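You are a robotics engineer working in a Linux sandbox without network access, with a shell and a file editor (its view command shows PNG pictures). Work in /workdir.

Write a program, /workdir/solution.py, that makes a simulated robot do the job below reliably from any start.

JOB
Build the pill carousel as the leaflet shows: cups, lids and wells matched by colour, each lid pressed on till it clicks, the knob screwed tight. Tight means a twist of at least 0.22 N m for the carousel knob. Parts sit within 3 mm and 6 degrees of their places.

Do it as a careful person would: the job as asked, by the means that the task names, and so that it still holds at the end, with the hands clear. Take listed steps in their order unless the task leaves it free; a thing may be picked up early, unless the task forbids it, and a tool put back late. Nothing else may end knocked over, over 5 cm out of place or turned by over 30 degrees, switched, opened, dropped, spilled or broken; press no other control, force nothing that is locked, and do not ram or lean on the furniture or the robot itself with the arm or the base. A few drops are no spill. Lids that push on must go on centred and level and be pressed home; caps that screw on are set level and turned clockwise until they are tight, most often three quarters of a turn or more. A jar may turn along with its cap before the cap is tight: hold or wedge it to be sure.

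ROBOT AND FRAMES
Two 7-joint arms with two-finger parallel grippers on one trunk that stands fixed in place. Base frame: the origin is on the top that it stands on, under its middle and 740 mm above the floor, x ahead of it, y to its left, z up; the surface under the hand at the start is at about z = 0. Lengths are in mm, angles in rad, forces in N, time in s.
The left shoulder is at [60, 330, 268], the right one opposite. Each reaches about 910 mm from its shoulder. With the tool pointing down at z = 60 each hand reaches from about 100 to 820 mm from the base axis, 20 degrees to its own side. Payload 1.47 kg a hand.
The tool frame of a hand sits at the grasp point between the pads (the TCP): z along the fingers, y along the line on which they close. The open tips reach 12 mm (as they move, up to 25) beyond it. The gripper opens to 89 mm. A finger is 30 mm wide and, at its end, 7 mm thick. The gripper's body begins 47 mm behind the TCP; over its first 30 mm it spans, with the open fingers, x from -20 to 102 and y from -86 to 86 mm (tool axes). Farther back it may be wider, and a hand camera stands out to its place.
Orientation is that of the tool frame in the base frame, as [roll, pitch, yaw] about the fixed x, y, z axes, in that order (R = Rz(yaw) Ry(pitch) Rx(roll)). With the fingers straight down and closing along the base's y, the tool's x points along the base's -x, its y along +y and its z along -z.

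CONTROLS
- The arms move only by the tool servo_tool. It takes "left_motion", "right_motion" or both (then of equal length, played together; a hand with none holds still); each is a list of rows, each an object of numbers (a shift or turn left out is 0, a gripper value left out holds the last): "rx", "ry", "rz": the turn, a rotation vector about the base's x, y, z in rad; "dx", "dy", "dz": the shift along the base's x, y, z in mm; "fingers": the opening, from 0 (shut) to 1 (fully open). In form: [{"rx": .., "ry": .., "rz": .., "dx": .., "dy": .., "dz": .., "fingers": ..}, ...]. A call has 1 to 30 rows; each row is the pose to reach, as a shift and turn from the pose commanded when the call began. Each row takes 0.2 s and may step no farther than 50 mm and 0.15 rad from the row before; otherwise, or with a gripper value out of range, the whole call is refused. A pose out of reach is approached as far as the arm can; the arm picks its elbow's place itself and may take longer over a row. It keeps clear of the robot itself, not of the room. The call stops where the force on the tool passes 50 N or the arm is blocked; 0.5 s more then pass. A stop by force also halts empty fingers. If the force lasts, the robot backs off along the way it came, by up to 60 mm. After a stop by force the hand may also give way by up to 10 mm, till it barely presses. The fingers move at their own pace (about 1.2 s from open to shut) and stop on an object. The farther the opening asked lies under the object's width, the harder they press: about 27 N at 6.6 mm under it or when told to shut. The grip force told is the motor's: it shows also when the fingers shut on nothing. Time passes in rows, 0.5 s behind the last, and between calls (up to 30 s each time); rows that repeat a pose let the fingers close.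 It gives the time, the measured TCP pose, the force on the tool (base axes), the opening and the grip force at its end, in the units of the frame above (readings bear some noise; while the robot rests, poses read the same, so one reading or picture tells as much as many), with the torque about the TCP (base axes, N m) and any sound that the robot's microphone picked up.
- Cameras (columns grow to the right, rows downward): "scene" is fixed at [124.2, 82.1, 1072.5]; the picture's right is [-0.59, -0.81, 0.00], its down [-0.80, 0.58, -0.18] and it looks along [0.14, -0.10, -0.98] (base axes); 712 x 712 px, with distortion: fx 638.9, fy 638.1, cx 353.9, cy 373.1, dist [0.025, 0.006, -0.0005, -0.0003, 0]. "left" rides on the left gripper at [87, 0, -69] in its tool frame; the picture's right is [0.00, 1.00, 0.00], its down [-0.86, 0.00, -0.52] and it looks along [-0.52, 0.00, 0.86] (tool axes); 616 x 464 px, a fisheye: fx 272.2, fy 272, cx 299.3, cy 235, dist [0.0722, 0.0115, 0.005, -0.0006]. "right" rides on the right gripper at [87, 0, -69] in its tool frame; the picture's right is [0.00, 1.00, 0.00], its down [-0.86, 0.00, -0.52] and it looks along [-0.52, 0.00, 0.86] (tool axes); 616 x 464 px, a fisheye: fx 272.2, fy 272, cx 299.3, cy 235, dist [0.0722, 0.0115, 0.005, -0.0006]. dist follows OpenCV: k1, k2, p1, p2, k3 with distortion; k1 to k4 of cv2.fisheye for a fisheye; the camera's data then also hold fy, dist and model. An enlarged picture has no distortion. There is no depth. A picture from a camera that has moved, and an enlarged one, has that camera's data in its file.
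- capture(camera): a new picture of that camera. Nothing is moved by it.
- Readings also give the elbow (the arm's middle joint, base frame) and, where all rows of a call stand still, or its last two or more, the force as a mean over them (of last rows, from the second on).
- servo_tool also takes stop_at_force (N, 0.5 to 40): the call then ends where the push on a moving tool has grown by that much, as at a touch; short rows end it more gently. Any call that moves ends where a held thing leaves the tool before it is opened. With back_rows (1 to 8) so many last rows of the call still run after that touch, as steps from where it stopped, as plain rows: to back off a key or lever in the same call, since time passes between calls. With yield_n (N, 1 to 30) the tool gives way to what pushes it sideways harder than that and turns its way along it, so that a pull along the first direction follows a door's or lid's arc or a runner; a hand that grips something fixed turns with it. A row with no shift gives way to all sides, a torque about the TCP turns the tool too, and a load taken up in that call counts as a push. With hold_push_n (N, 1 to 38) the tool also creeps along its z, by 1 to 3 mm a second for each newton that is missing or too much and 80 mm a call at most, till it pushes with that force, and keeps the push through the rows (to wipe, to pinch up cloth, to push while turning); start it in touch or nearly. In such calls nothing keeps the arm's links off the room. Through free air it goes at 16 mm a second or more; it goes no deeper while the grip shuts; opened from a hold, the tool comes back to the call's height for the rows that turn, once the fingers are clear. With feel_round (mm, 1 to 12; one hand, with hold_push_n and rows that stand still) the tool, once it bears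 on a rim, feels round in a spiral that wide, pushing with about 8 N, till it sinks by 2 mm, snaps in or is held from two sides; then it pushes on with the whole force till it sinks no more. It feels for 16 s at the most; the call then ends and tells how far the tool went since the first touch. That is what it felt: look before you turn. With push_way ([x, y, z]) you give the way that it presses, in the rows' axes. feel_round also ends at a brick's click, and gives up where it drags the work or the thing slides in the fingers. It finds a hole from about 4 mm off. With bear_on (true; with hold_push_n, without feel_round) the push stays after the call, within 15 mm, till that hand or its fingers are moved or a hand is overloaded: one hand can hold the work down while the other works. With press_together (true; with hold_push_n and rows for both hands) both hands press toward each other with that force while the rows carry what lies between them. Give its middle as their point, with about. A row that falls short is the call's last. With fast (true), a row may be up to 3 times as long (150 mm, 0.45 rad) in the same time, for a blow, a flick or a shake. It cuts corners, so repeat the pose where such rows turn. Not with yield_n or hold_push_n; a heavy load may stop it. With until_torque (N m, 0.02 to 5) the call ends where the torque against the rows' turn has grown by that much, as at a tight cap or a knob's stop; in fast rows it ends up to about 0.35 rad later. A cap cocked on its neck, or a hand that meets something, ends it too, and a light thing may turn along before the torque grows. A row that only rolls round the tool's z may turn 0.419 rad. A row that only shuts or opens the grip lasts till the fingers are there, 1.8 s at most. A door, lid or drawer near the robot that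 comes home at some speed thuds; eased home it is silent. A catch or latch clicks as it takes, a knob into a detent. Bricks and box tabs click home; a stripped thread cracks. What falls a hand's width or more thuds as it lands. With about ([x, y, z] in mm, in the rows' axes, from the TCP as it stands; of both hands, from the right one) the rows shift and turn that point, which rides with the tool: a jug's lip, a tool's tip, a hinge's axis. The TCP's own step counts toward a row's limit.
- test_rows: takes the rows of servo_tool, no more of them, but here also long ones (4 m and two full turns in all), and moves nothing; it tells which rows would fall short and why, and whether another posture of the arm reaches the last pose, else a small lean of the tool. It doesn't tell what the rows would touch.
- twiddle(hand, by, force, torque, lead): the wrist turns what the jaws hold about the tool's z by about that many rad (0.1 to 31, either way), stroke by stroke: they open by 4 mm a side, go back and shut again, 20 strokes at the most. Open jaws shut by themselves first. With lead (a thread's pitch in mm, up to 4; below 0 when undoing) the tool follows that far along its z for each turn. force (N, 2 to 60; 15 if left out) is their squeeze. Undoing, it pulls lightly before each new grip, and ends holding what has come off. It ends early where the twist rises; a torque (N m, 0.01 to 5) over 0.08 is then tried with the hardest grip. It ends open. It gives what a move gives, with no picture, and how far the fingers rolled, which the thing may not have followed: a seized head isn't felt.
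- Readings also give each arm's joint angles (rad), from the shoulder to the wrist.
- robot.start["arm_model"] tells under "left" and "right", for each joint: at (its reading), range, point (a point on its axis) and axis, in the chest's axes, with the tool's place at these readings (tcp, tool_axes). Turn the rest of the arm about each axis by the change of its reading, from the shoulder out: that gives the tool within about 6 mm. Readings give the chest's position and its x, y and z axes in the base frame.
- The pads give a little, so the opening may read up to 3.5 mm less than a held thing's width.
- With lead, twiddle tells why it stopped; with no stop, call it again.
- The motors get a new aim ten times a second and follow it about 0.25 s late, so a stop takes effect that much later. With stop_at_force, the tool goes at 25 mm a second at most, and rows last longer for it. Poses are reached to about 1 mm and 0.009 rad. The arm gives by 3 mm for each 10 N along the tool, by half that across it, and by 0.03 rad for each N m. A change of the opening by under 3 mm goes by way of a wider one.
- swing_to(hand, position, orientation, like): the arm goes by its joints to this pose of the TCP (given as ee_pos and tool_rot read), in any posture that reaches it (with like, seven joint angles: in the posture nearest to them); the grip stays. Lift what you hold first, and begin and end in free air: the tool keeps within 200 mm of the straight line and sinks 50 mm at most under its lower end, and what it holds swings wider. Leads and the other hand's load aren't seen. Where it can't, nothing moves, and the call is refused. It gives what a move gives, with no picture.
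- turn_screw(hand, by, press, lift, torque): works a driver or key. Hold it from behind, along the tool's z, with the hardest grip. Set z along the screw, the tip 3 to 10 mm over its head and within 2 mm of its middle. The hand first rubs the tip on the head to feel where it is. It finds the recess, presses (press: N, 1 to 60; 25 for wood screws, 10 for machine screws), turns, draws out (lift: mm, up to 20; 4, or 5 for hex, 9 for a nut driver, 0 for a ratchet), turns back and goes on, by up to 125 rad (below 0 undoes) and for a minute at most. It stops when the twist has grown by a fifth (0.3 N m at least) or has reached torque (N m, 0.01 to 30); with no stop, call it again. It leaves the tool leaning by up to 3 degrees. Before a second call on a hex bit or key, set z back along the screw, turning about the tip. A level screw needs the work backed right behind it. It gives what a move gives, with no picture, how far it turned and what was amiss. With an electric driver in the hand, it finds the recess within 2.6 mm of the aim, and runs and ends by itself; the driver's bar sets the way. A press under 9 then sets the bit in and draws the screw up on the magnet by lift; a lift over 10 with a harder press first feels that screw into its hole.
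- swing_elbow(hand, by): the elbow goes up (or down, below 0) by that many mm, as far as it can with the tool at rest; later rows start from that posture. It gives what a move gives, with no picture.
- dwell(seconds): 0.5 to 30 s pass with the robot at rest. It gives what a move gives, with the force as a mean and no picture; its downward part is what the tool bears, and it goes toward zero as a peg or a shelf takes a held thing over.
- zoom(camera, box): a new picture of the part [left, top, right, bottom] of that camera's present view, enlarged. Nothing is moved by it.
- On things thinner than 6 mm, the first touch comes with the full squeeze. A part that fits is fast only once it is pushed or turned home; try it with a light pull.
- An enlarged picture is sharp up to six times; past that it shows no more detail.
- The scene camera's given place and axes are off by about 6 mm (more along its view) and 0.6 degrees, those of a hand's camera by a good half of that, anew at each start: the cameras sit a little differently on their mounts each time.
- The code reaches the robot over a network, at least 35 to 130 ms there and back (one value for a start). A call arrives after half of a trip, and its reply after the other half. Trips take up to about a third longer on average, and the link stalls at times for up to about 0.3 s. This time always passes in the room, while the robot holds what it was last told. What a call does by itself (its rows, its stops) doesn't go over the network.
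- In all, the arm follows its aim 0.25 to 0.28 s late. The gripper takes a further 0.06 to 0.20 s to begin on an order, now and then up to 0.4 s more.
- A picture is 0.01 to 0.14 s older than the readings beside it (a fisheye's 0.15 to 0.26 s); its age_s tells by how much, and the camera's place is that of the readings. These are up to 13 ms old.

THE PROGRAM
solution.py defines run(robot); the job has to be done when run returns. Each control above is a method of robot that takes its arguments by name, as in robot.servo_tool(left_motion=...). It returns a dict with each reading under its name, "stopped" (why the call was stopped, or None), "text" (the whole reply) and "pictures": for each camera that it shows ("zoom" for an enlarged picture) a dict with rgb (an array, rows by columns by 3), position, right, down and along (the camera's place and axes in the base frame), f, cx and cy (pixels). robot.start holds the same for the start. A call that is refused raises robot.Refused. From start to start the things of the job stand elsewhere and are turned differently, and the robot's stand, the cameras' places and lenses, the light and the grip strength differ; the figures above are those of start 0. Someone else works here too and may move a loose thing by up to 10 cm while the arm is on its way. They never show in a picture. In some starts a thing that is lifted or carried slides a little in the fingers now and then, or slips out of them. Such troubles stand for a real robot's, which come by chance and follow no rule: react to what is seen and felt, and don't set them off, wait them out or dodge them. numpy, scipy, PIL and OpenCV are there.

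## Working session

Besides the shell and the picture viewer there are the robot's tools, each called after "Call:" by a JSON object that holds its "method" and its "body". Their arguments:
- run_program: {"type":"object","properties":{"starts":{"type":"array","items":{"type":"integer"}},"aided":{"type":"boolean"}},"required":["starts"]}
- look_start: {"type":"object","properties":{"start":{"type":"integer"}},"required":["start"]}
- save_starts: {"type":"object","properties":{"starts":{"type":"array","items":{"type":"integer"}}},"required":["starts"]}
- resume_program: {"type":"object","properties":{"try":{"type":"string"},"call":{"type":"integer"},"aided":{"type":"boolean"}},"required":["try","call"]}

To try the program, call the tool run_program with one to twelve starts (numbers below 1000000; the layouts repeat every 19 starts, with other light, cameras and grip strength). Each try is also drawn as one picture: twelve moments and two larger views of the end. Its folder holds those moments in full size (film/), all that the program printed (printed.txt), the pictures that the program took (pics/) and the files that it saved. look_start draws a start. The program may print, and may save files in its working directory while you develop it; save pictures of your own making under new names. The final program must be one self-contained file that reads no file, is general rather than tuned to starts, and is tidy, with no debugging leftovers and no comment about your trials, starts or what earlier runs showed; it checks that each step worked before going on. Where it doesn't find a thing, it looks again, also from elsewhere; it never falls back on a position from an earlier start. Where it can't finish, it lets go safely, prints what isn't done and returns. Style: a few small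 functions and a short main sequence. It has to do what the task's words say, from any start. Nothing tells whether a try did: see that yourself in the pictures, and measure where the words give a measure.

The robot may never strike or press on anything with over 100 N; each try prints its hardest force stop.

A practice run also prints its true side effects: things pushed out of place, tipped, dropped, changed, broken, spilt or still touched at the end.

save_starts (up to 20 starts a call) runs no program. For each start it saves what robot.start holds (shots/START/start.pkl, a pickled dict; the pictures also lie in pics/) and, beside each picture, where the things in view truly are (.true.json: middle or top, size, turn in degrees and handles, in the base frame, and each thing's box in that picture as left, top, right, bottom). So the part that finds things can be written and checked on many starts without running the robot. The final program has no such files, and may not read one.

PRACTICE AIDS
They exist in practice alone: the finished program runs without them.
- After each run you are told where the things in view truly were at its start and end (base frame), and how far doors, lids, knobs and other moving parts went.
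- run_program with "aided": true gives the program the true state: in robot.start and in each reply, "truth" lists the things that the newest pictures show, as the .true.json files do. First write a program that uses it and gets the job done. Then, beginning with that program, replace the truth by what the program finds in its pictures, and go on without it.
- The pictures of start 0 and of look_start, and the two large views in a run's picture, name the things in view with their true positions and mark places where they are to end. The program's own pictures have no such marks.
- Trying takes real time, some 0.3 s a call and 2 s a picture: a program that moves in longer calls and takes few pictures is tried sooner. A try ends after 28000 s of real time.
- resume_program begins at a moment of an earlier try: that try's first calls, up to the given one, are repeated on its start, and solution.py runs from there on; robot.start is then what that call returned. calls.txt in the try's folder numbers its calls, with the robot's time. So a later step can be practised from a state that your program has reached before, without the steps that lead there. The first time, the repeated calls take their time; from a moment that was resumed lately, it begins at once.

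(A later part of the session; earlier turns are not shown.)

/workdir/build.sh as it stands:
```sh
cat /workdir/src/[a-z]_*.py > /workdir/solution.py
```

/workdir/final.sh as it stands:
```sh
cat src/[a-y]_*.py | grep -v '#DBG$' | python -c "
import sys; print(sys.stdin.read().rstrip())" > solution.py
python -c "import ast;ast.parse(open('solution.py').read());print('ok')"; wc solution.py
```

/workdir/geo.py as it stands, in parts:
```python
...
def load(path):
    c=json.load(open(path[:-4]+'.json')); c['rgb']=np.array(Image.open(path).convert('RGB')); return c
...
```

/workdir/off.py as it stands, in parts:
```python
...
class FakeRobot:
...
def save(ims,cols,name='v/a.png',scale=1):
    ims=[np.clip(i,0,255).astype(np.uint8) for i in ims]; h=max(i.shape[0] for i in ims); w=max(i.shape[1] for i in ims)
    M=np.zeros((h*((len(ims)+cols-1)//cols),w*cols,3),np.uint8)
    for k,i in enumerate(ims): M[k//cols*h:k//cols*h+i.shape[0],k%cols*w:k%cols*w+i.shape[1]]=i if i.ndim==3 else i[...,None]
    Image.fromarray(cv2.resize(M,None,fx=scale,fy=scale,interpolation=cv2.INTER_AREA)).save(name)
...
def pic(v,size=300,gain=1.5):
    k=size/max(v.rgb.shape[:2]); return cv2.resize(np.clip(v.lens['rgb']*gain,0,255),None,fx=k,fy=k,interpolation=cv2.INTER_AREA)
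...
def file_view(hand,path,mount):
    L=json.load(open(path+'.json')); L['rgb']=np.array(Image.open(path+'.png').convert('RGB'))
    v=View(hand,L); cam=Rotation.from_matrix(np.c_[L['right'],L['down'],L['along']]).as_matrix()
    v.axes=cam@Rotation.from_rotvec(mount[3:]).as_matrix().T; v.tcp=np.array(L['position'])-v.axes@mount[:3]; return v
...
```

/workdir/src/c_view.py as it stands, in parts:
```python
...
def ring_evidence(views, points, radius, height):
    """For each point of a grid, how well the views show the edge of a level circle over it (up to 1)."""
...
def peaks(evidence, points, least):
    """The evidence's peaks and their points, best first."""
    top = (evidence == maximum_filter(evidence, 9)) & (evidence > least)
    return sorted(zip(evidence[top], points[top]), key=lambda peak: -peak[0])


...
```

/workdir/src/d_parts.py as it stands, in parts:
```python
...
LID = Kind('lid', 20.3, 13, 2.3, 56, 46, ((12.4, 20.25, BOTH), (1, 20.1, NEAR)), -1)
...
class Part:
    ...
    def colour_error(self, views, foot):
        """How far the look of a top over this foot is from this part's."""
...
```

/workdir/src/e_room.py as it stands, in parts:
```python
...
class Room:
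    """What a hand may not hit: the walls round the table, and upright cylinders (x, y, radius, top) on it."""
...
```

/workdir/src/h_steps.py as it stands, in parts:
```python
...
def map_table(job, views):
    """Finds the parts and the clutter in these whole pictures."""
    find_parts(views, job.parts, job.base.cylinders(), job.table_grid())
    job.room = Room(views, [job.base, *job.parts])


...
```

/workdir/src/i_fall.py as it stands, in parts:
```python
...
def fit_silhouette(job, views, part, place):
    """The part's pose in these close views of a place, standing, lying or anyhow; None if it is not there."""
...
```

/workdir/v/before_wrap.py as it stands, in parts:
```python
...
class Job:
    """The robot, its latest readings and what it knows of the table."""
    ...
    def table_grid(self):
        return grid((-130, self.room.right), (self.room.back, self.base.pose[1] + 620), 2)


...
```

View /workdir/runs/045_start111/film.png

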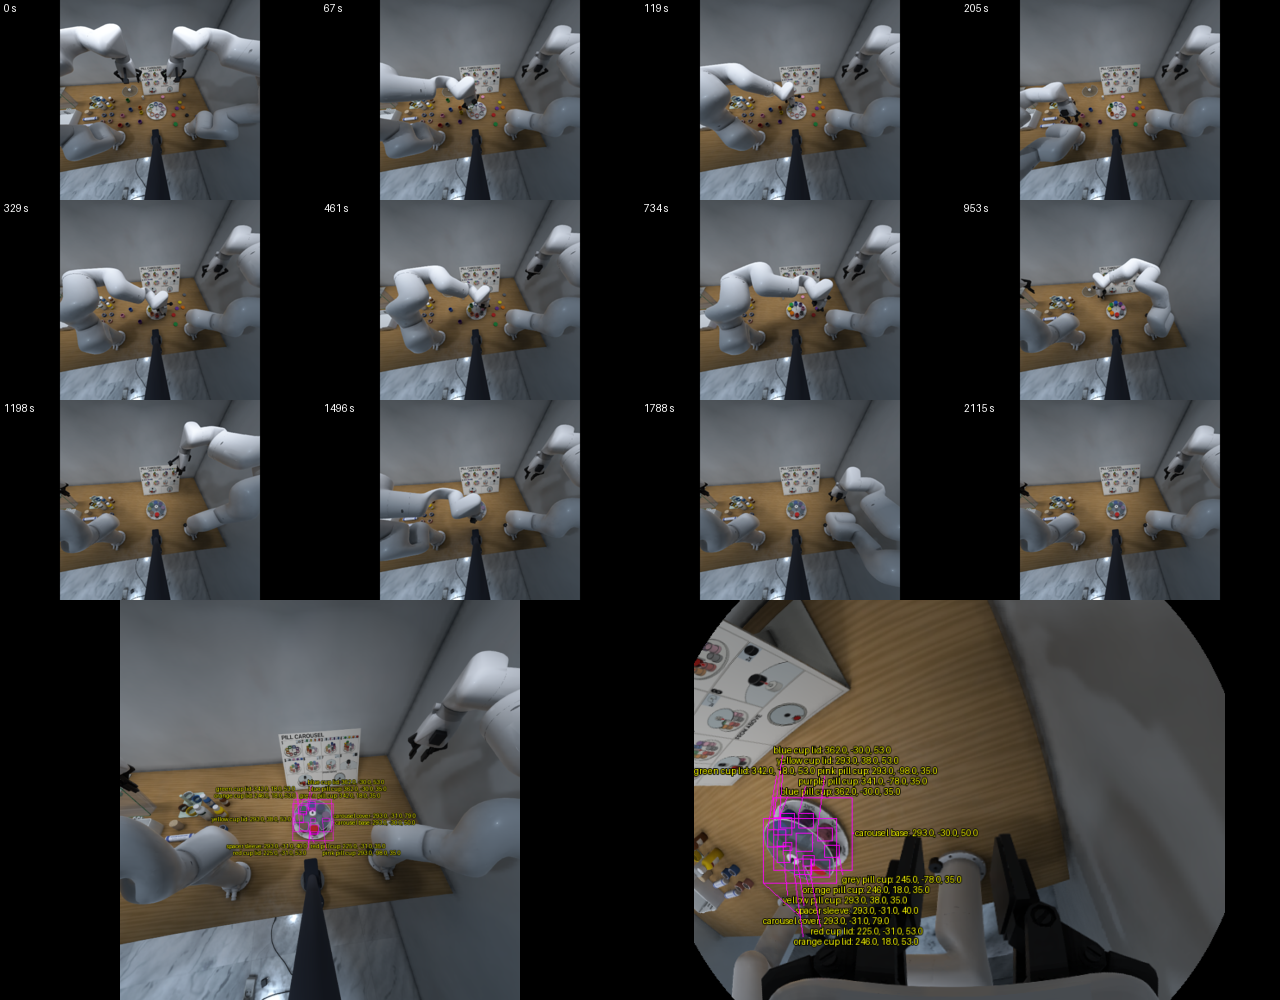

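View /workdir/runs/045_start112/film.png

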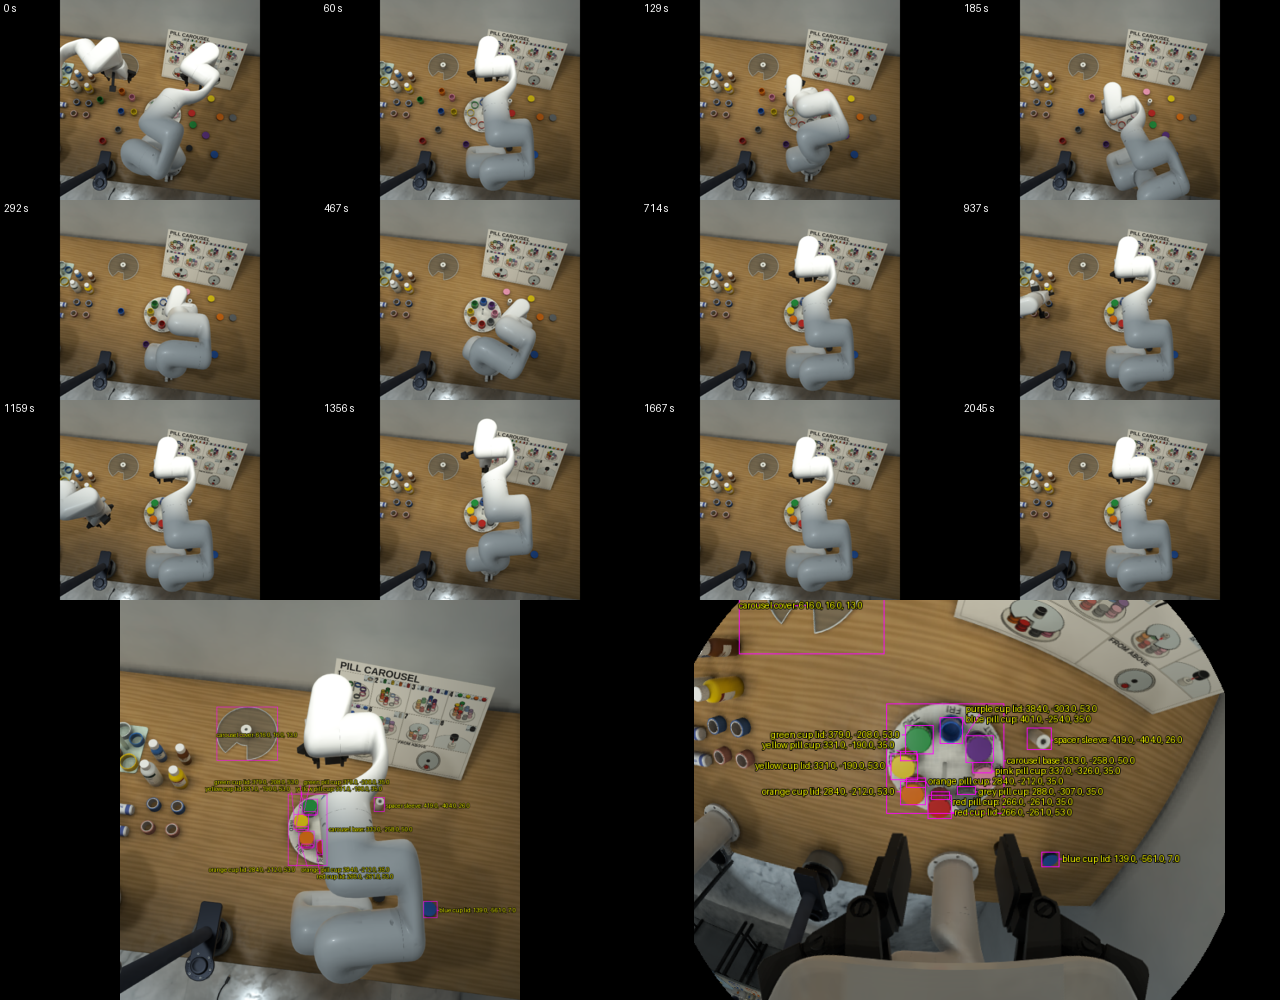

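```bash
cd /workdir; cat src/z_exp.py; cat off.py; cat mont.py; cat mkexp.sh; cat ed.py
```

```text
def dump(v, tag, part=None, pose=None, fitted=None):
    return dict(tag=tag, hand=v.hand.name, tcp=v.tcp, axes=v.axes, gap=v.gap, lens=v.lens, part=part and (part.kind.name, part.colour), pose=None if pose is None else pose.copy(), fitted=fitted)


def things_now(job):
    return job.base.pose.copy(), len(job.base.fitted), [None if p.pose is None else p.pose.copy() for p in job.parts], job.room.back, job.room.right, job.room.clutter


def save_state(job, name):
    index = {id(p): k for k, p in enumerate(job.parts)}
    print('-- call', job.calls, 'state', name)
    pickle.dump(dict(calls=job.calls, reply={k: v for k, v in job.reply.items() if k != 'pictures'}, base=job.base.pose, fitted=[index[id(p)] for p in job.base.fitted], poses=[p.pose for p in job.parts],
                     room=(job.room.back, job.room.right, job.room.clutter),
                     hands=[(h.mount, h.white, h.rest, None, h.commanded, h.held and index[id(h.held)]) for h in job.hands]), open(f'state_{name}.pkl', 'wb'))


def load_state(robot, folder, name):
    class Proxy:
        start = pickle.load(open(f'/workdir/runs/{folder}/views.pkl', 'rb'))['start']
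        def __getattr__(self, what): return getattr(robot, what)
    job, S = Job(Proxy()), pickle.load(open(f'/workdir/runs/{folder}/state_{name}.pkl', 'rb'))
    job.reply, job.calls, job.base.pose, job.base.fitted, job.settled = S['reply'], S['calls'], S['base'], [job.parts[k] for k in S['fitted']], False
    for p, pose in zip(job.parts, S['poses']): p.pose = pose
    job.room.back, job.room.right, job.room.clutter = S['room']
    job.room.things = [job.base, *job.parts]
    for h, (h.mount, h.white, h.rest, h.grip, h.commanded, held) in zip(job.hands, S['hands']): h.held = None if held is None else job.parts[held]
    return job


RESUME = None


def run(robot):
    t0 = time.time()
    job = load_state(robot, *RESUME) if RESUME else Job(robot)
    try:
        if not RESUME:
            survey(job)
        for part in job.loose:
            save_state(job, len(job.base.fitted))
            fit(job, part)
        save_state(job, 19)
    except Trouble as trouble:
        print('TROUBLE', trouble)
    finally:
        stand_clear(job)
        print('\n' * 3000 + 'END', job.reply['time'], time.time() - t0, len(job.base.fitted))
        pickle.dump(dict(start=job.robot.start, views=job.log, moves=job.moves, mounts={h.name: (h.mount, h.white) for h in job.hands}, base=job.base.pose), open('views.pkl', 'wb'))
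# offline helpers
import glob, types, pickle, numpy as np, geo
from PIL import Image
import os
SRC=''.join(open(f).read() for f in sorted(glob.glob('/workdir/'+os.environ.get('SRC','src')+'/[a-y]_*.py')))
exec(compile(SRC,'all','exec'))
class FakeRobot:
    class Refused(Exception): pass
    def __init__(s,st): s.start=st
def load_run(path):
    D=pickle.load(open(path+'/views.pkl','rb')); job=Job(FakeRobot(D['start'])); H={h.name:h for h in job.hands}; V=[]
    for d in D['views']:
        v=View(H[d['hand']],d['lens']); v.tcp,v.axes,v.gap,v.tag=d['tcp'],d['axes'],d['gap'],d['tag']; V.append(v)
    return job,V
def save(ims,cols,name='v/a.png',scale=1):
    ims=[np.clip(i,0,255).astype(np.uint8) for i in ims]; h=max(i.shape[0] for i in ims); w=max(i.shape[1] for i in ims)
    M=np.zeros((h*((len(ims)+cols-1)//cols),w*cols,3),np.uint8)
    for k,i in enumerate(ims): M[k//cols*h:k//cols*h+i.shape[0],k%cols*w:k%cols*w+i.shape[1]]=i if i.ndim==3 else i[...,None]
    Image.fromarray(cv2.resize(M,None,fx=scale,fy=scale,interpolation=cv2.INTER_AREA)).save(name)
def show_room(room):
    im=np.zeros((580,1000,3),np.uint8)
    for x,y,r,t in room.clutter: cv2.circle(im,(int((1000-y)/2),int((1000-x)/2)),4,[int(c) for c in cv2.applyColorMap(np.uint8([[t*0.85]]),cv2.COLORMAP_JET)[0,0,::-1]],-1)
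    for x,y,r,t in [c for p in room.things for c in p.cylinders()]+FIXTURES: cv2.circle(im,(int((1000-y)/2),int((1000-x)/2)),int(r/2),(255,255,255),1)
    cv2.line(im,(int((1000-room.right)/2),0),(int((1000-room.right)/2),600),(255,255,255)); cv2.line(im,(0,int((1000-room.back)/2)),(1000,int((1000-room.back)/2)),(255,255,255))
    return im
class KinRobot(FakeRobot):
    def __init__(s,st): s.start=st; s.r=dict(st); s.log=[]
    def swing_to(s,hand,position,orientation,like):
        s.r=dict(s.r); s.r[hand+'_ee_pos']=position; s.r[hand+'_tool_rot']=orientation; s.r[hand+'_joint angles']=like; s.log.append((hand,np.round(position))); return s.r
    def dwell(s,seconds): return s.r
def calibrated(s):
    path,mounts,pose=pickle.load(open('cal.pkl','rb'))[s]; job,V=load_run(path)
    for h,m in zip(job.hands[::-1],mounts): h.mount=m
    base=Base(); base.pose=pose
    return job,[h.first_view for h in job.hands]+[v for v in V if v.tag=='survey'],base
KINDS=dict(cup=CUP,lid=LID,sleeve=SLEEVE,cover=COVER,knob=KNOB)
def load_log(path):
    D=pickle.load(open(path+'/views.pkl','rb')); job=Job(FakeRobot(D['start'])); H={h.name:h for h in job.hands}; V=[]
    for n,(m,w) in D['mounts'].items(): H[n].mount,H[n].white=m,w
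    job.base.pose=D['base']; job.D=D
    for d in D['views']:
        v=View(H[d['hand']],d['lens']); v.tcp,v.axes,v.gap,v.tag=d['tcp'],d['axes'],d['gap'],d['tag']; v.pose=d['pose']; v.fitted=d['fitted']
        v.part=d['part'] and Part(KINDS[d['part'][0]],d['part'][1]); V.append(v)
    return job,V
def draw(view,shape,pose,size=400,gain=1.5,reach=None):
    im=np.clip(view.lens['rgb']*gain,0,255).astype(np.uint8); k=size/max(im.shape[:2]); im=cv2.resize(im,None,fx=k,fy=k,interpolation=cv2.INTER_AREA if k<1 else cv2.INTER_CUBIC)
    points,outward,side=shape; here=placed(points,pose); facing=((placed(points+outward,pose)-here)*(here-view.eye)).sum(1)
    for p in view.pixels(here[facing*side>=0]):
        x,y=((p+0.5)*k-0.5).round().astype(int)
        if 0<=x<im.shape[1] and 0<=y<im.shape[0]: im[y,x]=(0,255,255)
    return im
exec(open('/workdir/src/z_exp.py').read().split('RESUME = None')[0])
def state(folder,name): return load_state(FakeRobot(None),folder,name)

def load_fall(path):
    job,V=load_log(path)
    for v,d in zip(V,job.D['views']): v.things=d.get('things'); v.truth=d.get('truth')
    return job,V
def set_things(job,v):
    job.base.pose,n,poses,job.room.back,job.room.right,job.room.clutter=v.things
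    job.base.fitted=job.parts[:n]
    for p,pose in zip(job.parts,poses): p.pose=pose
    job.room.things=[job.base,*job.parts]
    return next(p for p in job.parts if p.kind is v.part.kind and p.colour==v.part.colour)
def groups(V):
    G=[]
    for v in V:
        if v.tag=='inspect':
            if G and G[-1][-1].things is not None and np.allclose(G[-1][-1].pose,v.pose) and len(G[-1])<3 and G[-1][-1] is prev: G[-1].append(v)
            else: G.append([v])
        prev=v
    return G
def like_im(job,v,part,size=300):
    L=likeness(job,v,part); im=np.zeros(L.shape+(3,)); im[L>0.5]=(255,255,255); im[L<-0.5]=(120,80,0); im[(L<0)&(L>-0.5)]=(0,0,160)
    k=size/max(L.shape); return cv2.resize(im,None,fx=k,fy=k,interpolation=cv2.INTER_AREA)
def pic(v,size=300,gain=1.5):
    k=size/max(v.rgb.shape[:2]); return cv2.resize(np.clip(v.lens['rgb']*gain,0,255),None,fx=k,fy=k,interpolation=cv2.INTER_AREA)
import json
def file_view(hand,path,mount):
    L=json.load(open(path+'.json')); L['rgb']=np.array(Image.open(path+'.png').convert('RGB'))
    v=View(hand,L); cam=Rotation.from_matrix(np.c_[L['right'],L['down'],L['along']]).as_matrix()
    v.axes=cam@Rotation.from_rotvec(mount[3:]).as_matrix().T; v.tcp=np.array(L['position'])-v.axes@mount[:3]; return v
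def calib_views(run):
    """the close views of each hand in the survey"""
    D=pickle.load(open(run+'/views.pkl','rb')); job=Job(FakeRobot(D['start'])); R,L=job.hands
    files=sorted(f[:-5] for f in glob.glob(run+'/pics/*.json')); first=next(i for i,f in enumerate(files) if f.endswith('zoom')); out={R:[],L:[]}; hand=R; whole=0
    for i,f in enumerate(files[first:first+13],first):
        if f.endswith('zoom'):
            if files[i+1].endswith('left'): hand=L
            out[hand].append(file_view(hand,f,hand.mount))
        elif f.endswith('left'):
            whole+=1
            if whole==2: break
    return job,out,D
import sys
from PIL import Image
def mont(files, out, cols, size=None):
    ims=[Image.open(f).convert('RGB') for f in files]
    if size: ims=[im.resize((size, int(size*im.height/im.width)), Image.LANCZOS) for im in ims]
    w=max(i.width for i in ims); h=max(i.height for i in ims)
    rows=(len(ims)+cols-1)//cols
    M=Image.new('RGB',(w*cols,h*rows))
    for k,im in enumerate(ims): M.paste(im,((k%cols)*w,(k//cols)*h))
    M.save(out)
if __name__=='__main__':
    mont(sys.argv[4:], sys.argv[1], int(sys.argv[2]), int(sys.argv[3]) or None)
# usage: mkexp.sh folder state expfile
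sh build.sh; echo "RESUME = ('$1', $2)" >> solution.py; [ -n "$3" ] && cat $3 >> solution.py; python -c "import ast;ast.parse(open('solution.py').read());print('ok')"
def sub(f,a,b,n=1):
    f='/workdir/src/'+f
    s=open(f).read(); assert s.count(a)>=1,(f,a); open(f,'w').write(s.replace(a,b) if n==0 else s.replace(a,b,n))
def between(f,a,b,new):
    f='/workdir/src/'+f
    s=open(f).read(); i=s.index(a); j=len(s) if b is None else s.index(b,i+1); open(f,'w').write(s[:i]+new+s[j:])
```

```bash
cd /workdir && sh build.sh && python -c "import ast;ast.parse(open('solution.py').read());print('ok')" && ls runs/045_start112/pics/*.png | head -40 | xargs -n1 basename | tr '\n' ' '
```

```text
ok
000_left.png 000_right.png 000_scene.png 006_right.png 010_right.png 013_right.png 017_left.png 020_left.png 024_left.png 028_zoom.png 029_right.png 032_zoom.png 036_zoom.png 039_zoom.png 040_right.png 048_zoom.png 049_left.png 052_zoom.png 056_zoom.png 059_zoom.png 060_left.png 069_zoom.png 077_zoom.png 078_zoom.png 086_zoom.png 091_zoom.png 1001_right.png 1004_zoom.png 1007_zoom.png 100_zoom.png 1010_zoom.png 1014_left.png 1017_left.png 101_zoom.png 1020_left.png 1023_right.png 1026_right.png 1029_right.png 1032_right.png 1035_right.png 
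```

Call:
{"method": "run_program", "body": {"starts": [111,112], "aided": false}}

```text
start 111: the program ran to its end; ended at 1208 s after 488 calls; force stops 0; side effects: none; picture: runs/046_start111/film.png
truly, at the start (base frame, mm): carousel base middle [293.0, -30.0, 50.0], turned -90.0 degrees; red pill cup middle [166.0, 315.0, 21.0], turned -54.0 degrees; orange pill cup middle [331.0, 137.0, 21.0], turned 139.0 degrees; yellow pill cup middle [273.0, 124.0, 21.0], turned -84.0 degrees; green pill cup middle [442.0, 270.0, 21.0], turned -113.0 degrees; blue pill cup middle [321.0, 233.0, 21.0], turned -106.0 degrees; purple pill cup middle [179.0, 136.0, 21.0], turned 150.0 degrees; pink pill cup middle [262.0, 305.0, 21.0], turned 76.0 degrees; grey pill cup middle [166.0, 251.0, 21.0], turned 95.0 degrees; spacer sleeve middle [459.0, 104.0, 26.0], turned -176.0 degrees; carousel cover middle [595.0, 262.0, 13.0], turned -9.0 degrees; red cup lid middle [220.0, -199.0, 7.0], turned -19.0 degrees; orange cup lid middle [295.0, -317.0, 7.0], turned -92.0 degrees; yellow cup lid middle [362.0, -299.0, 7.0], turned -57.0 degrees; green cup lid middle [123.0, -198.0, 7.0], turned 152.0 degrees; blue cup lid middle [174.0, -434.0, 7.0], turned 8.0 degrees
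truly, at the end (base frame, mm): carousel base middle [290.0, -32.0, 50.0], turned -91.0 degrees; red pill cup middle [223.0, -31.0, 35.0], turned -158.0 degrees; orange pill cup middle [244.0, 17.0, 35.0], turned -161.0 degrees; yellow pill cup middle [292.0, 36.0, 35.0], turned -86.0 degrees; green pill cup middle [339.0, 15.0, 35.0], turned -174.0 degrees; blue pill cup middle [359.0, -33.0, 35.0], turned 164.0 degrees; purple pill cup middle [338.0, -81.0, 35.0], turned 99.0 degrees; pink pill cup middle [289.0, -99.0, 35.0], turned -43.0 degrees; grey pill cup middle [242.0, -79.0, 35.0], turned 55.0 degrees; spacer sleeve middle [290.0, -32.0, 40.0], turned -175.0 degrees; carousel cover middle [290.0, -32.0, 78.0], turned 156.0 degrees; red cup lid middle [223.0, -31.0, 53.0], turned -30.0 degrees; orange cup lid middle [244.0, 17.0, 53.0], turned 143.0 degrees; yellow cup lid middle [292.0, 36.0, 53.0], turned -78.0 degrees; green cup lid middle [339.0, 15.0, 53.0], turned -148.0 degrees; blue cup lid middle [359.0, -33.0, 53.0], turned 128.0 degrees










































































































































































































































































































































































































































































































































































































































































































































































































































































































































































































































































































































































































































































































































































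
























































































































































































































































































































































































































































































































































































































































































































































































































































































































































































































































































































































































END 1207.6 1068.6331012248993 19

start 112: the program ran to its end; ended at 989 s after 422 calls; force stops 0; side effects: none; picture: runs/046_start112/film.png
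truly, at the start (base frame, mm): carousel base middle [333.0, -258.0, 50.0], turned -88.0 degrees; red pill cup middle [137.0, 45.0, 21.0], turned -140.0 degrees; orange pill cup middle [437.0, -8.0, 21.0], turned 138.0 degrees; yellow pill cup middle [319.0, -97.0, 21.0], turned -85.0 degrees; green pill cup middle [370.0, 106.0, 21.0], turned -137.0 degrees; blue pill cup middle [315.0, -24.0, 21.0], turned -141.0 degrees; purple pill cup middle [145.0, -189.0, 21.0], turned -121.0 degrees; pink pill cup middle [407.0, -72.0, 21.0], turned -179.0 degrees; grey pill cup middle [208.0, -27.0, 21.0], turned -26.0 degrees; spacer sleeve middle [419.0, -404.0, 26.0], turned 54.0 degrees; carousel cover middle [616.0, 16.0, 13.0], turned 145.0 degrees; red cup lid middle [360.0, -423.0, 7.0], turned -102.0 degrees; orange cup lid middle [356.0, -585.0, 7.0], turned -71.0 degrees; yellow cup lid middle [463.0, -529.0, 7.0], turned 107.0 degrees; green cup lid middle [292.0, -435.0, 7.0], turned 155.0 degrees; blue cup lid middle [139.0, -561.0, 7.0], turned -153.0 degrees
truly, at the end (base frame, mm): carousel base middle [333.0, -259.0, 50.0], turned -88.0 degrees; red pill cup middle [265.0, -260.0, 35.0], turned -130.0 degrees; orange pill cup middle [284.0, -212.0, 35.0], turned 117.0 degrees; yellow pill cup middle [332.0, -190.0, 35.0], turned -146.0 degrees; green pill cup middle [379.0, -209.0, 35.0], turned -167.0 degrees; blue pill cup middle [401.0, -257.0, 35.0], turned 98.0 degrees; purple pill cup middle [382.0, -306.0, 35.0], turned -174.0 degrees; pink pill cup middle [335.0, -327.0, 35.0], turned 112.0 degrees; grey pill cup middle [286.0, -308.0, 35.0], turned -147.0 degrees; spacer sleeve middle [333.0, -259.0, 40.0], turned 83.0 degrees; carousel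 cover middle [333.0, -259.0, 78.0], turned 158.0 degrees; red cup lid middle [265.0, -260.0, 53.0], turned 0.0 degrees; orange cup lid middle [284.0, -212.0, 53.0], turned 9.0 degrees; yellow cup lid middle [332.0, -190.0, 53.0], turned -173.0 degrees; green cup lid middle [379.0, -209.0, 53.0], turned 144.0 degrees; blue cup lid middle [401.0, -257.0, 53.0], turned 16.0 degrees

































































































































































































































































































































































































































































































































































































































































































































































































































































































































































































































































































































































































































































































































































































































































































































































































































































































































































































































































































































































































































































































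




































































































































































































































































































































































































































































END 989.1 898.062593460083 19
```

```bash
cd /workdir && sh final.sh && head -5 runs/046_start112/printed.txt | cut -c1-400; grep -n "blue lid" runs/046_start112/printed.txt | cut -c1-200; cat > t60.py <<'E'
from off import *
import sys
def rebuild(dev,run):
    D=pickle.load(open(f'runs/{dev}/views.pkl','rb')); job=Job(FakeRobot(D['start'])); H={h.name:h for h in job.hands}
    given={n:h.mount.copy() for n,h in H.items()}
    for n,(m,w) in D['mounts'].items(): H[n].mount,H[n].white=m,w
    job.base.pose=D['base'].copy()
    files=sorted((f[:-5] for f in glob.glob(f'runs/{run}/pics/*.json')),key=lambda f:int(f.split('/')[-1].split('_')[0]))
    def view(f,name=None):
        name=name or f.split('_')[-1]; v=file_view(H[name],f,given[name]); v.n=int(f.split('/')[-1].split('_')[0]); return v
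    return job,files,view,D
if __name__=='__main__':
    job,files,view,D=rebuild('046_start112','045_start112')
    V=[view(f) for f in files if f.endswith(('left','right')) and int(f.split('/')[-1].split('_')[0])<=60]
    job.room=Room(V,[])
    map_table(job,V)
    for p in job.parts: print(p,None if p.pose is None else p.pose[:2],round(getattr(p,'merit',0),2))
    print(job.room.back,job.room.right)
    lid=job.parts[15]; pts=job.table_grid(); ev=ring_evidence(V,pts,LID.radius,LID.height)
    for s,foot in peaks(ev,pts,0.15)[:40]: print(round(s,2),foot[:2],round(lid.colour_error(V,foot),2))
    save([pic(v,400) for v in V],4,'v/a.png')
E
OMP_NUM_THREADS=1 python t60.py
```

```text
ok
 1532 10108 77064 solution.py
  mount right [ 4.75 -0.87 -2.14  0.99 -1.58 -5.27] [ 334.29 -257.98    0.     -3.1     0.      0.  ] [0.83 0.88 0.82 0.9 ]
  mount left [ 0.55  0.56 -4.51  0.06 -4.77 -4.33] [ 332.55 -258.96    0.     -3.1     0.      0.  ] [0.94 0.85 0.88 0.81]
  found grc:0.63 yec:0.74 orc:0.63 rec:0.64 grc:0.71 pic:0.71 puc:0.77 blc:0.79 grl:0.69 yel:0.56 orl:0.67 rel:0.84 grl:0.66 pil:0.81 pul:0.76 bll:0.32 whs:0.75 whc:0.39 blk:0.67
-- call 50 state 0
105 take the green cup right [370.41 106.12   0.     0.     0.     0.  ] (0.9, 0.56) tilt 0.00 gap 34.2 grip Grip(foot=array([-0.18,  0.  , 45.2 ]), yaw=np.float64(2.96705972839036), tilt=np.float64(2.4241098122229126e-16), width=34)
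89:644 take the blue lid right [ 139.11 -561.74    0.      0.      0.      0.  ] (0.9, 0.14) tilt -0.00 gap 40.5 grip Grip(foot=array([ 0.94,  0.  , 26.1 ]), yaw=np.float64(-1.5707963267948968), tilt=
the green cup [370. 106.] 0.66
the yellow cup [320. -96.] 0.72
the orange cup [438.  -8.] 0.61
the red cup [138.  44.] 0.6
the grey cup [208. -28.] 0.68
the pink cup [406. -72.] 0.66
the purple cup [ 146. -190.] 0.73
the blue cup [316. -24.] 0.74
the green lid [ 292. -436.] 0.66
the yellow lid [ 464. -528.] 0.54
the orange lid [ 356. -582.] 0.64
the red lid [ 360. -422.] 0.8
the grey lid [ 362. -654.] 0.59
the pink lid [ 490. -382.] 0.78
the purple lid [ 240. -508.] 0.74
the blue lid [ 144. -552.] 0.26
the white sleeve [ 420. -404.] 0.7
the white cover [618.  18.] 0.37
the black knob [ 158. -422.] 0.63
792.0 -832.0
0.83 [ 360. -422.] 6.15
0.82 [ 490. -382.] 3.4
0.82 [ 380. -208.] 1.89
0.82 [ 330. -190.] 3.07
0.82 [ 284. -212.] 3.09
0.81 [ 266. -262.] 2.86
0.79 [ 402. -256.] 0.79
0.77 [ 240. -508.] 3.33
0.77 [ 292. -436.] 4.16
0.74 [ 384. -304.] 1.71
0.74 [ 464. -528.] 7.32
0.7 [ 336. -326.] 2.41
0.68 [ 356. -582.] 6.61
0.65 [ 362. -654.] 2.69
0.62 [ 286. -308.] 2.06
0.56 [ 156. -424.] 2.63
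0.56 [344. 170.] 0.75
0.55 [344. 240.] 0.78
0.55 [274. 174.] 2.9
0.53 [316. -26.] 0.57
0.52 [ 320. -100.] 7.54
0.5 [274. 246.] 2.8
0.46 [466. 344.] 2.69
0.4 [ 144. -552.] 0.27
0.39 [408. -72.] 2.98
0.38 [256. 304.] 2.71
0.37 [320. 304.] 2.91
0.37 [420. 174.] 7.16
0.36 [206. -26.] 1.99
0.35 [370. 104.] 3.9
0.35 [438. -10.] 6.72
0.34 [ 146. -190.] 3.48
0.33 [136.  46.] 5.65
0.3 [542. 336.] 0.51
0.28 [624.  18.] 2.74
0.26 [500. 256.] 1.43
0.25 [ 418. -410.] 3.09
0.23 [424. 254.] 2.8
0.23 [ 586. -242.] 2.51
0.23 [542.  22.] 3.1
```

View /workdir/v/a.png

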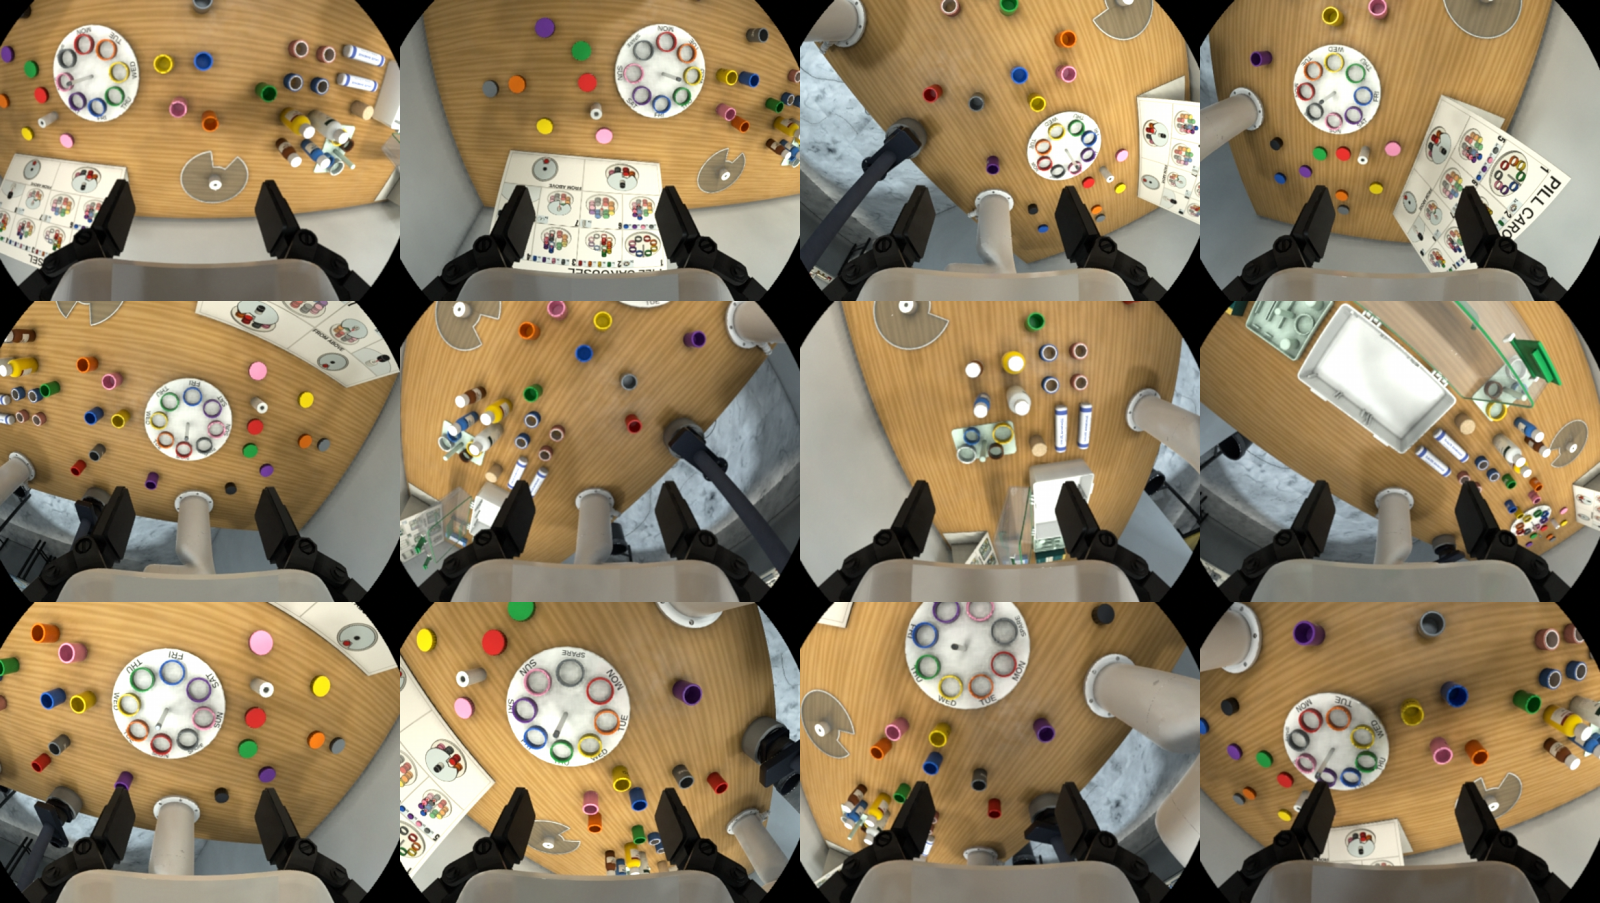

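```bash
cd /workdir && python - <<'E'
import glob,json
files=sorted((f[:-5] for f in glob.glob('runs/045_start112/pics/*.json')),key=lambda f:int(f.split('/')[-1].split('_')[0]))
for f in files:
    n=int(f.split('/')[-1].split('_')[0])
    if 330<n<620:
        L=json.load(open(f+'.json')); p=L['position']; a=L['along']; t=-(p[2]-10)/a[2]
        print(f.split('/')[-1], [round(x) for x in p], [round(p[k]+t*a[k]) for k in (0,1)], round(L['f']), end=' | ')
E
```

```text
331_zoom [281, -176, 244] [257, -316] 422 | 332_zoom [281, -176, 244] [257, -316] 845 | 340_zoom [416, -720, 154] [360, -654] 1184 | 348_zoom [344, -375, 245] [253, -266] 465 | 349_zoom [344, -375, 245] [253, -266] 851 | 357_zoom [545, -315, 155] [489, -382] 1182 | 365_zoom [422, -311, 245] [282, -335] 436 | 366_zoom [422, -311, 245] [282, -335] 846 | 374_zoom [308, -562, 154] [240, -506] 1182 | 381_zoom [451, -248, 245] [342, -339] 467 | 382_zoom [451, -248, 245] [342, -339] 846 | 391_zoom [278, 226, 153] [345, 170] 1182 | 395_right [278, 226, 244] [387, 134] 272 | 398_zoom [291, -160, 278] [414, -264] 1257 | 404_zoom [669, 342, 262] [554, 244] 1324 | 407_zoom [420, 297, 260] [562, 246] 1314 | 410_zoom [583, 103, 261] [557, 252] 1324 | 415_right [294, 33, 405] [165, -168] 272 | 418_right [458, -161, 405] [497, -396] 272 | 421_right [484, -242, 405] [255, -293] 272 | 425_zoom [295, -512, 260] [146, -545] 1326 | 428_zoom [85, -473, 261] [188, -584] 1184 | 431_zoom [106, -684, 260] [153, -538] 1314 | 435_left [293, -34, 405] [166, 165] 272 | 438_left [456, 160, 405] [497, 395] 272 | 441_left [388, 608, 405] [212, 454] 272 | 444_right [446, -300, 360] [612, -169] 272 | 448_right [330, -57, 359] [540, -34] 272 | 451_right [305, -48, 359] [391, 145] 272 | 454_right [421, -111, 360] [263, 27] 272 | 457_right [319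, -69, 360] [115, -11] 272 | 460_right [371, -395, 360] [379, -184] 272 | 465_zoom [458, 250, 261] [342, 152] 1324 | 468_zoom [207, 204, 261] [350, 153] 1324 | 472_zoom [373, 11, 261] [345, 160] 1312 | 483_right [264, 95, 206] [464, 277] 272 | 486_zoom [294, -354, 278] [414, -245] 1250 | 492_zoom [677, 394, 261] [561, 295] 1322 | 496_zoom [428, 348, 261] [570, 297] 1324 | 499_zoom [592, 154, 261] [565, 303] 1324 | 502_zoom [361, 14, 261] [334, 163] 1324 | 505_zoom [445, 254, 261] [330, 155] 1323 | 508_zoom [196, 208, 261] [339, 157] 1311 | 521_right [294, 33, 405] [167, -167] 272 | 524_right [458, -161, 405] [498, -396] 272 | 527_right [482, -240, 406] [255, -292] 272 | 530_right [386, -158, 360] [442, 45] 272 | 533_right [477, -329, 360] [280, -401] 272 | 536_right [569, -163, 360] [368, -229] 272 | 539_right [580, -179, 360] [370, -153] 272 | 543_right [404, -68, 360] [326, -265] 272 | 546_right [562, -458, 360] [412, -311] 272 | 550_left [293, -34, 405] [164, 168] 272 | 553_left [456, 160, 405] [497, 394] 272 | 556_left [389, 608, 407] [216, 457] 272 | 560_left [270, -145, 360] [183, 49] 272 | 563_left [183, 113, 360] [153, -98] 272 | 566_left [410, 147, 360] [314, -39] 272 | 569_left [602, 333, 360] [409, 246] 272 | 570_left [602, 333, 360] [409, 246] 272 | 575_zoom [547, -224, 278] [389, -258] 1257 | 581_zoom [593, 350, 261] [477, 252] 1312 | 584_zoom [344, 306, 261] [488, 254] 1323 | 587_zoom [507, 110, 260] [481, 260] 1313 | 592_right [294, 32, 405] [166, -168] 272 | 595_right [458, -161, 404] [498, -398] 272 | 598_right [482, -239, 407] [259, -289] 272 | 601_zoom [295, -513, 261] [146, -545] 1314 | 604_zoom [86, -472, 261] [188, -585] 1176 | 607_zoom [105, -683, 261] [153, -539] 1314 | 612_left [293, -34, 405] [163, 168] 272 | 615_left [456, 160, 404] [496, 395]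 272 | 618_left [389, 608, 408] [218, 458] 272 | 
```

```bash
cd /workdir && cat > t61.py <<'E'
from t60 import *
job,files,view,D=rebuild('046_start112','045_start112')
N=lambda f:int(f.split('/')[-1].split('_')[0])
V=[view(f) for f in files if f.endswith(('left','right')) and N(f)<=60]
job.room=Room(V,[]); map_table(job,V)
lid=job.parts[15]; lid.pose=np.array([344.,170,0,0,0,0]); job.room=Room(V,job.room.things)
print('clutter near the lid',[c for c in job.room.clutter if np.hypot(c[0]-139,c[1]+561)<30])
job.base.fitted=job.parts[:15]
for p in job.parts[:16]: p.pose=None
F={N(f):f for f in files}
W=[view(F[n],'right') for n in (425,428,431)]
print(fit_silhouette(job,W,lid,np.array([146.,-545,12])))
T=[view(F[n],'right') for n in (465,468,472)]
print(fit_silhouette(job,T,lid,np.array([345.,165,12])))
ims=[pic(v,300,1.2) for v in [view(F[391],'right')]+T+W]
files=sorted((f[:-5] for f in glob.glob('runs/045_start111/pics/*.json')),key=N)
last=[f for f in files if f.endswith('zoom')]
for f in files:
    if 470<N(f)<600:
        L=json.load(open(f+'.json')); p=L['position']; a=L['along']; t=-(p[2]-10)/a[2]
        print(f.split('/')[-1], [round(x) for x in p], [round(p[k]+t*a[k]) for k in (0,1)], end=' | ')
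save(ims,4,'v/a.png')
E
OMP_NUM_THREADS=1 python t61.py; grep -n "knob" runs/046_start111/printed.txt | cut -c1-200
```

```text
clutter near the lid [array([ 124., -572.,    8.,   20.]), array([ 124., -556.,    8.,   40.]), array([ 140., -588.,    8.,   20.]), array([ 140., -572.,    8.,   40.]), array([ 140., -556.,    8.,   40.]), array([ 140., -540.,    8.,   40.]), array([ 156., -572.,    8.,   40.]), array([ 156., -556.,    8.,   40.])]
  silhouette the blue lid 3 [ 140.08 -561.4     0.      0.      0.  ] [2.43 2.42 1.08] inside 0.91 beside 0.00 support 0.74
     hollow -0.169
     hollow 0.000
[ 140.08 -561.4     0.      0.      0.      0.  ]
  silhouette the blue lid 3 [344.66 169.43   0.     0.     0.  ] [1.55 1.55 0.33] inside 0.17 beside 0.00 support 0.56
None
478_zoom [436, -438, 154] [354, -409] | 485_zoom [376, 55, 245] [351, -86] | 486_zoom [376, 55, 245] [351, -86] | 494_zoom [513, 171, 154] [457, 104] | 502_zoom [349, 37, 245] [258, -71] | 503_zoom [349, 37, 245] [258, -71] | 511_zoom [349, 37, 244] [258, -73] | 515_zoom [679, 264, 245] [537, 263] | 519_zoom [682, 253, 154] [595, 262] | 528_zoom [213, 1, 245] [347, -49] | 529_zoom [213, 1, 245] [347, -49] | 535_zoom [212, 1, 244] [345, -49] | 539_zoom [302, -348, 133] [179, -326] | 546_left [376, -309, 220] [251, -136] | 549_zoom [378, -150, 305] [276, -6] | 553_zoom [366, -390, 260] [227, -330] | 557_zoom [230, -39, 261] [168, -177] | 560_zoom [346, -394, 273] [201, -329] | 564_zoom [194, -36, 273] [140, -185] | 565_left [194, -36, 273] [140, -185] | 568_zoom [344, 106, 304] [283, -60] | 571_zoom [189, -40, 261] [47, 12] | 576_zoom [62, 184, 261] [-53, 87] | 580_right [293, 34, 405] [163, -168] | 583_right [457, -161, 405] [497, -395] | 586_right [456, -501, 408] [242, -403] | 589_zoom [358, -382, 261]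 [219, -322] | 592_zoom [221, -31, 261] [160, -169] | 595_right [294, 34, 404] [165, -168] | 599_right [457, -161, 405] [496, -396] | 124:962 take the black knob left [ 199.6  -331.41    0.      0.      0.      0.  ] (0.75, 0.17) tilt -0.25 gap 34.0 grip Grip(foot=array([ 5.95, -0.  , 33.26]), yaw=np.float64(-2.967059728390361), til
125:996 take the black knob right [ 330.44 -209.82    0.     -0.      0.      0.  ] (0.83, 0.36) tilt -0.00 gap 33.9 grip Grip(foot=array([-0.13, -0.  , 29.9 ]), yaw=np.float64(2.792526803190927), til
```

```bash
cd /workdir && P=runs/045_start111/pics; python mont.py v/a.png 4 380 $P/539_zoom.png $P/546_left.png $P/553_zoom.png $P/557_zoom.png $P/560_zoom.png $P/564_zoom.png $P/565_left.png $P/586_right.png; sed -n 478,530p runs/045_start111/calls.txt | tr '\n' ';'; python - <<'E'
import glob,json
N=lambda f:int(f.split('/')[-1].split('_')[0])
files=sorted((f[:-5] for f in glob.glob('runs/045_start111/pics/*.json')),key=N)
for f in files:
    if N(f)>=600 and f.endswith('zoom'):
        L=json.load(open(f+'.json')); p=L['position']; a=L['along']; t=-(p[2]-10)/a[2]
        print(f.split('/')[-1], [round(x) for x in p], [round(p[k]+t*a[k]) for k in (0,1)], end=' | ')
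E
```

```text
478 1007.0 s zoom;479 1008.1 s servo_tool;480 1014.3 s servo_tool;481 1015.9 s servo_tool;482 1017.2 s servo_tool;483 1018.3 s dwell;484 1018.4 s zoom;485 1030.1 s swing_to;486 1035.5 s servo_tool;487 1036.6 s dwell;488 1036.7 s zoom;489 1039.2 s servo_tool;490 1040.7 s servo_tool;491 1042.1 s servo_tool;492 1044.4 s servo_tool;493 1046.8 s swing_to;494 1047.9 s dwell;495 1048.0 s capture;496 1049.9 s swing_to;497 1051.0 s dwell;498 1051.1 s zoom;499 1055.5 s swing_to;500 1057.1 s swing_to;501 1058.2 s dwell;502 1058.3 s zoom;503 1060.4 s swing_to;504 1061.5 s dwell;505 1061.5 s zoom;506 1093.6 s swing_to;507 1094.7 s dwell;508 1094.7 s zoom;509 1096.5 s swing_to;510 1100.3 s swing_to;511 1101.4 s dwell;512 1101.5 s zoom;513 1103.6 s capture;514 1105.7 s swing_to;515 1106.7 s dwell;516 1106.8 s zoom;517 1110.5 s swing_to;518 1111.5 s dwell;519 1111.6 s zoom;520 1136.0 s swing_to;521 1138.0 s swing_to;522 1139.1 s dwell;523 1139.2 s zoom;524 1143.1 s swing_to;525 1145.5 s swing_to;526 1146.5 s dwell;527 1146.6 s capture;528 1149.2 s swing_to;529 1150.2 s dwell;530 1150.3 s capture;643_zoom [347, -395, 272] [202, -331] | 648_zoom [194, -36, 273] [140, -185] | 652_zoom [342, 107, 304] [284, -60] | 655_zoom [203, -41, 261] [60, 10] | 659_zoom [48, 182, 261] [-66, 83] | 673_zoom [358, -382, 260] [220, -321] | 676_zoom [220, -30, 260] [160, -169] | 679_zoom [346, -393, 273] [200, -329] | 683_zoom [194, -36, 273] [140, -185] | 687_zoom [344, 107, 304] [283, -60] | 690_zoom [202, -43, 261] [60, 8] | 695_zoom [50, 181, 261] [-66, 83] | 708_zoom [358, -383, 261] [219, -323] | 711_zoom [221, -32, 261] [160, -170] | 714_zoom [346, -393, 273] [201, -330] | 718_zoom [194, -36, 273] [141, -185] | 722_zoom [344, 108, 304] [284, -60] | 726_zoom [206, -38, 261] [63, 12] | 730_zoom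 [49, 181, 261] [-67, 84] | 743_zoom [358, -383, 260] [220, -322] | 746_zoom [222, -31, 261] [161, -170] | 807_zoom [346, -394, 273] [201, -330] | 811_zoom [194, -36, 273] [140, -185] | 815_zoom [344, 107, 304] [284, -61] | 818_zoom [206, -39, 261] [63, 13] | 822_zoom [49, 182, 261] [-66, 83] | 835_zoom [358, -383, 261] [220, -321] | 838_zoom [221, -32, 261] [161, -171] | 842_zoom [347, -394, 273] [201, -330] | 846_zoom [195, -37, 273] [141, -186] | 850_zoom [344, 106, 304] [284, -60] | 853_zoom [205, -41, 261] [63, 12] | 857_zoom [62, 184, 261] [-54, 88] | 870_zoom [357, -383, 261] [219, -322] | 873_zoom [221, -31, 261] [161, -169] | 877_zoom [345, -394, 272] [200, -330] | 881_zoom [194, -36, 273] [140, -186] | 885_zoom [344, 107, 304] [284, -61] | 888_zoom [189, -39, 262] [48, 12] | 892_zoom [49, 182, 261] [-67, 83] | 905_zoom [357, -383, 260] [220, -322] | 908_zoom [222, -31, 260] [160, -170] | 912_zoom [345, -395, 273] [200, -329] | 916_zoom [194, -36, 273] [140, -185] | 920_zoom [343, 107, 305] [284, -60] | 923_zoom [201, -42, 261] [59, 8] | 927_zoom [49, 181, 261] [-66, 84] | 940_zoom [358, -384, 261] [220, -323] | 943_zoom [222, -32, 261] [161, -170] | 
```

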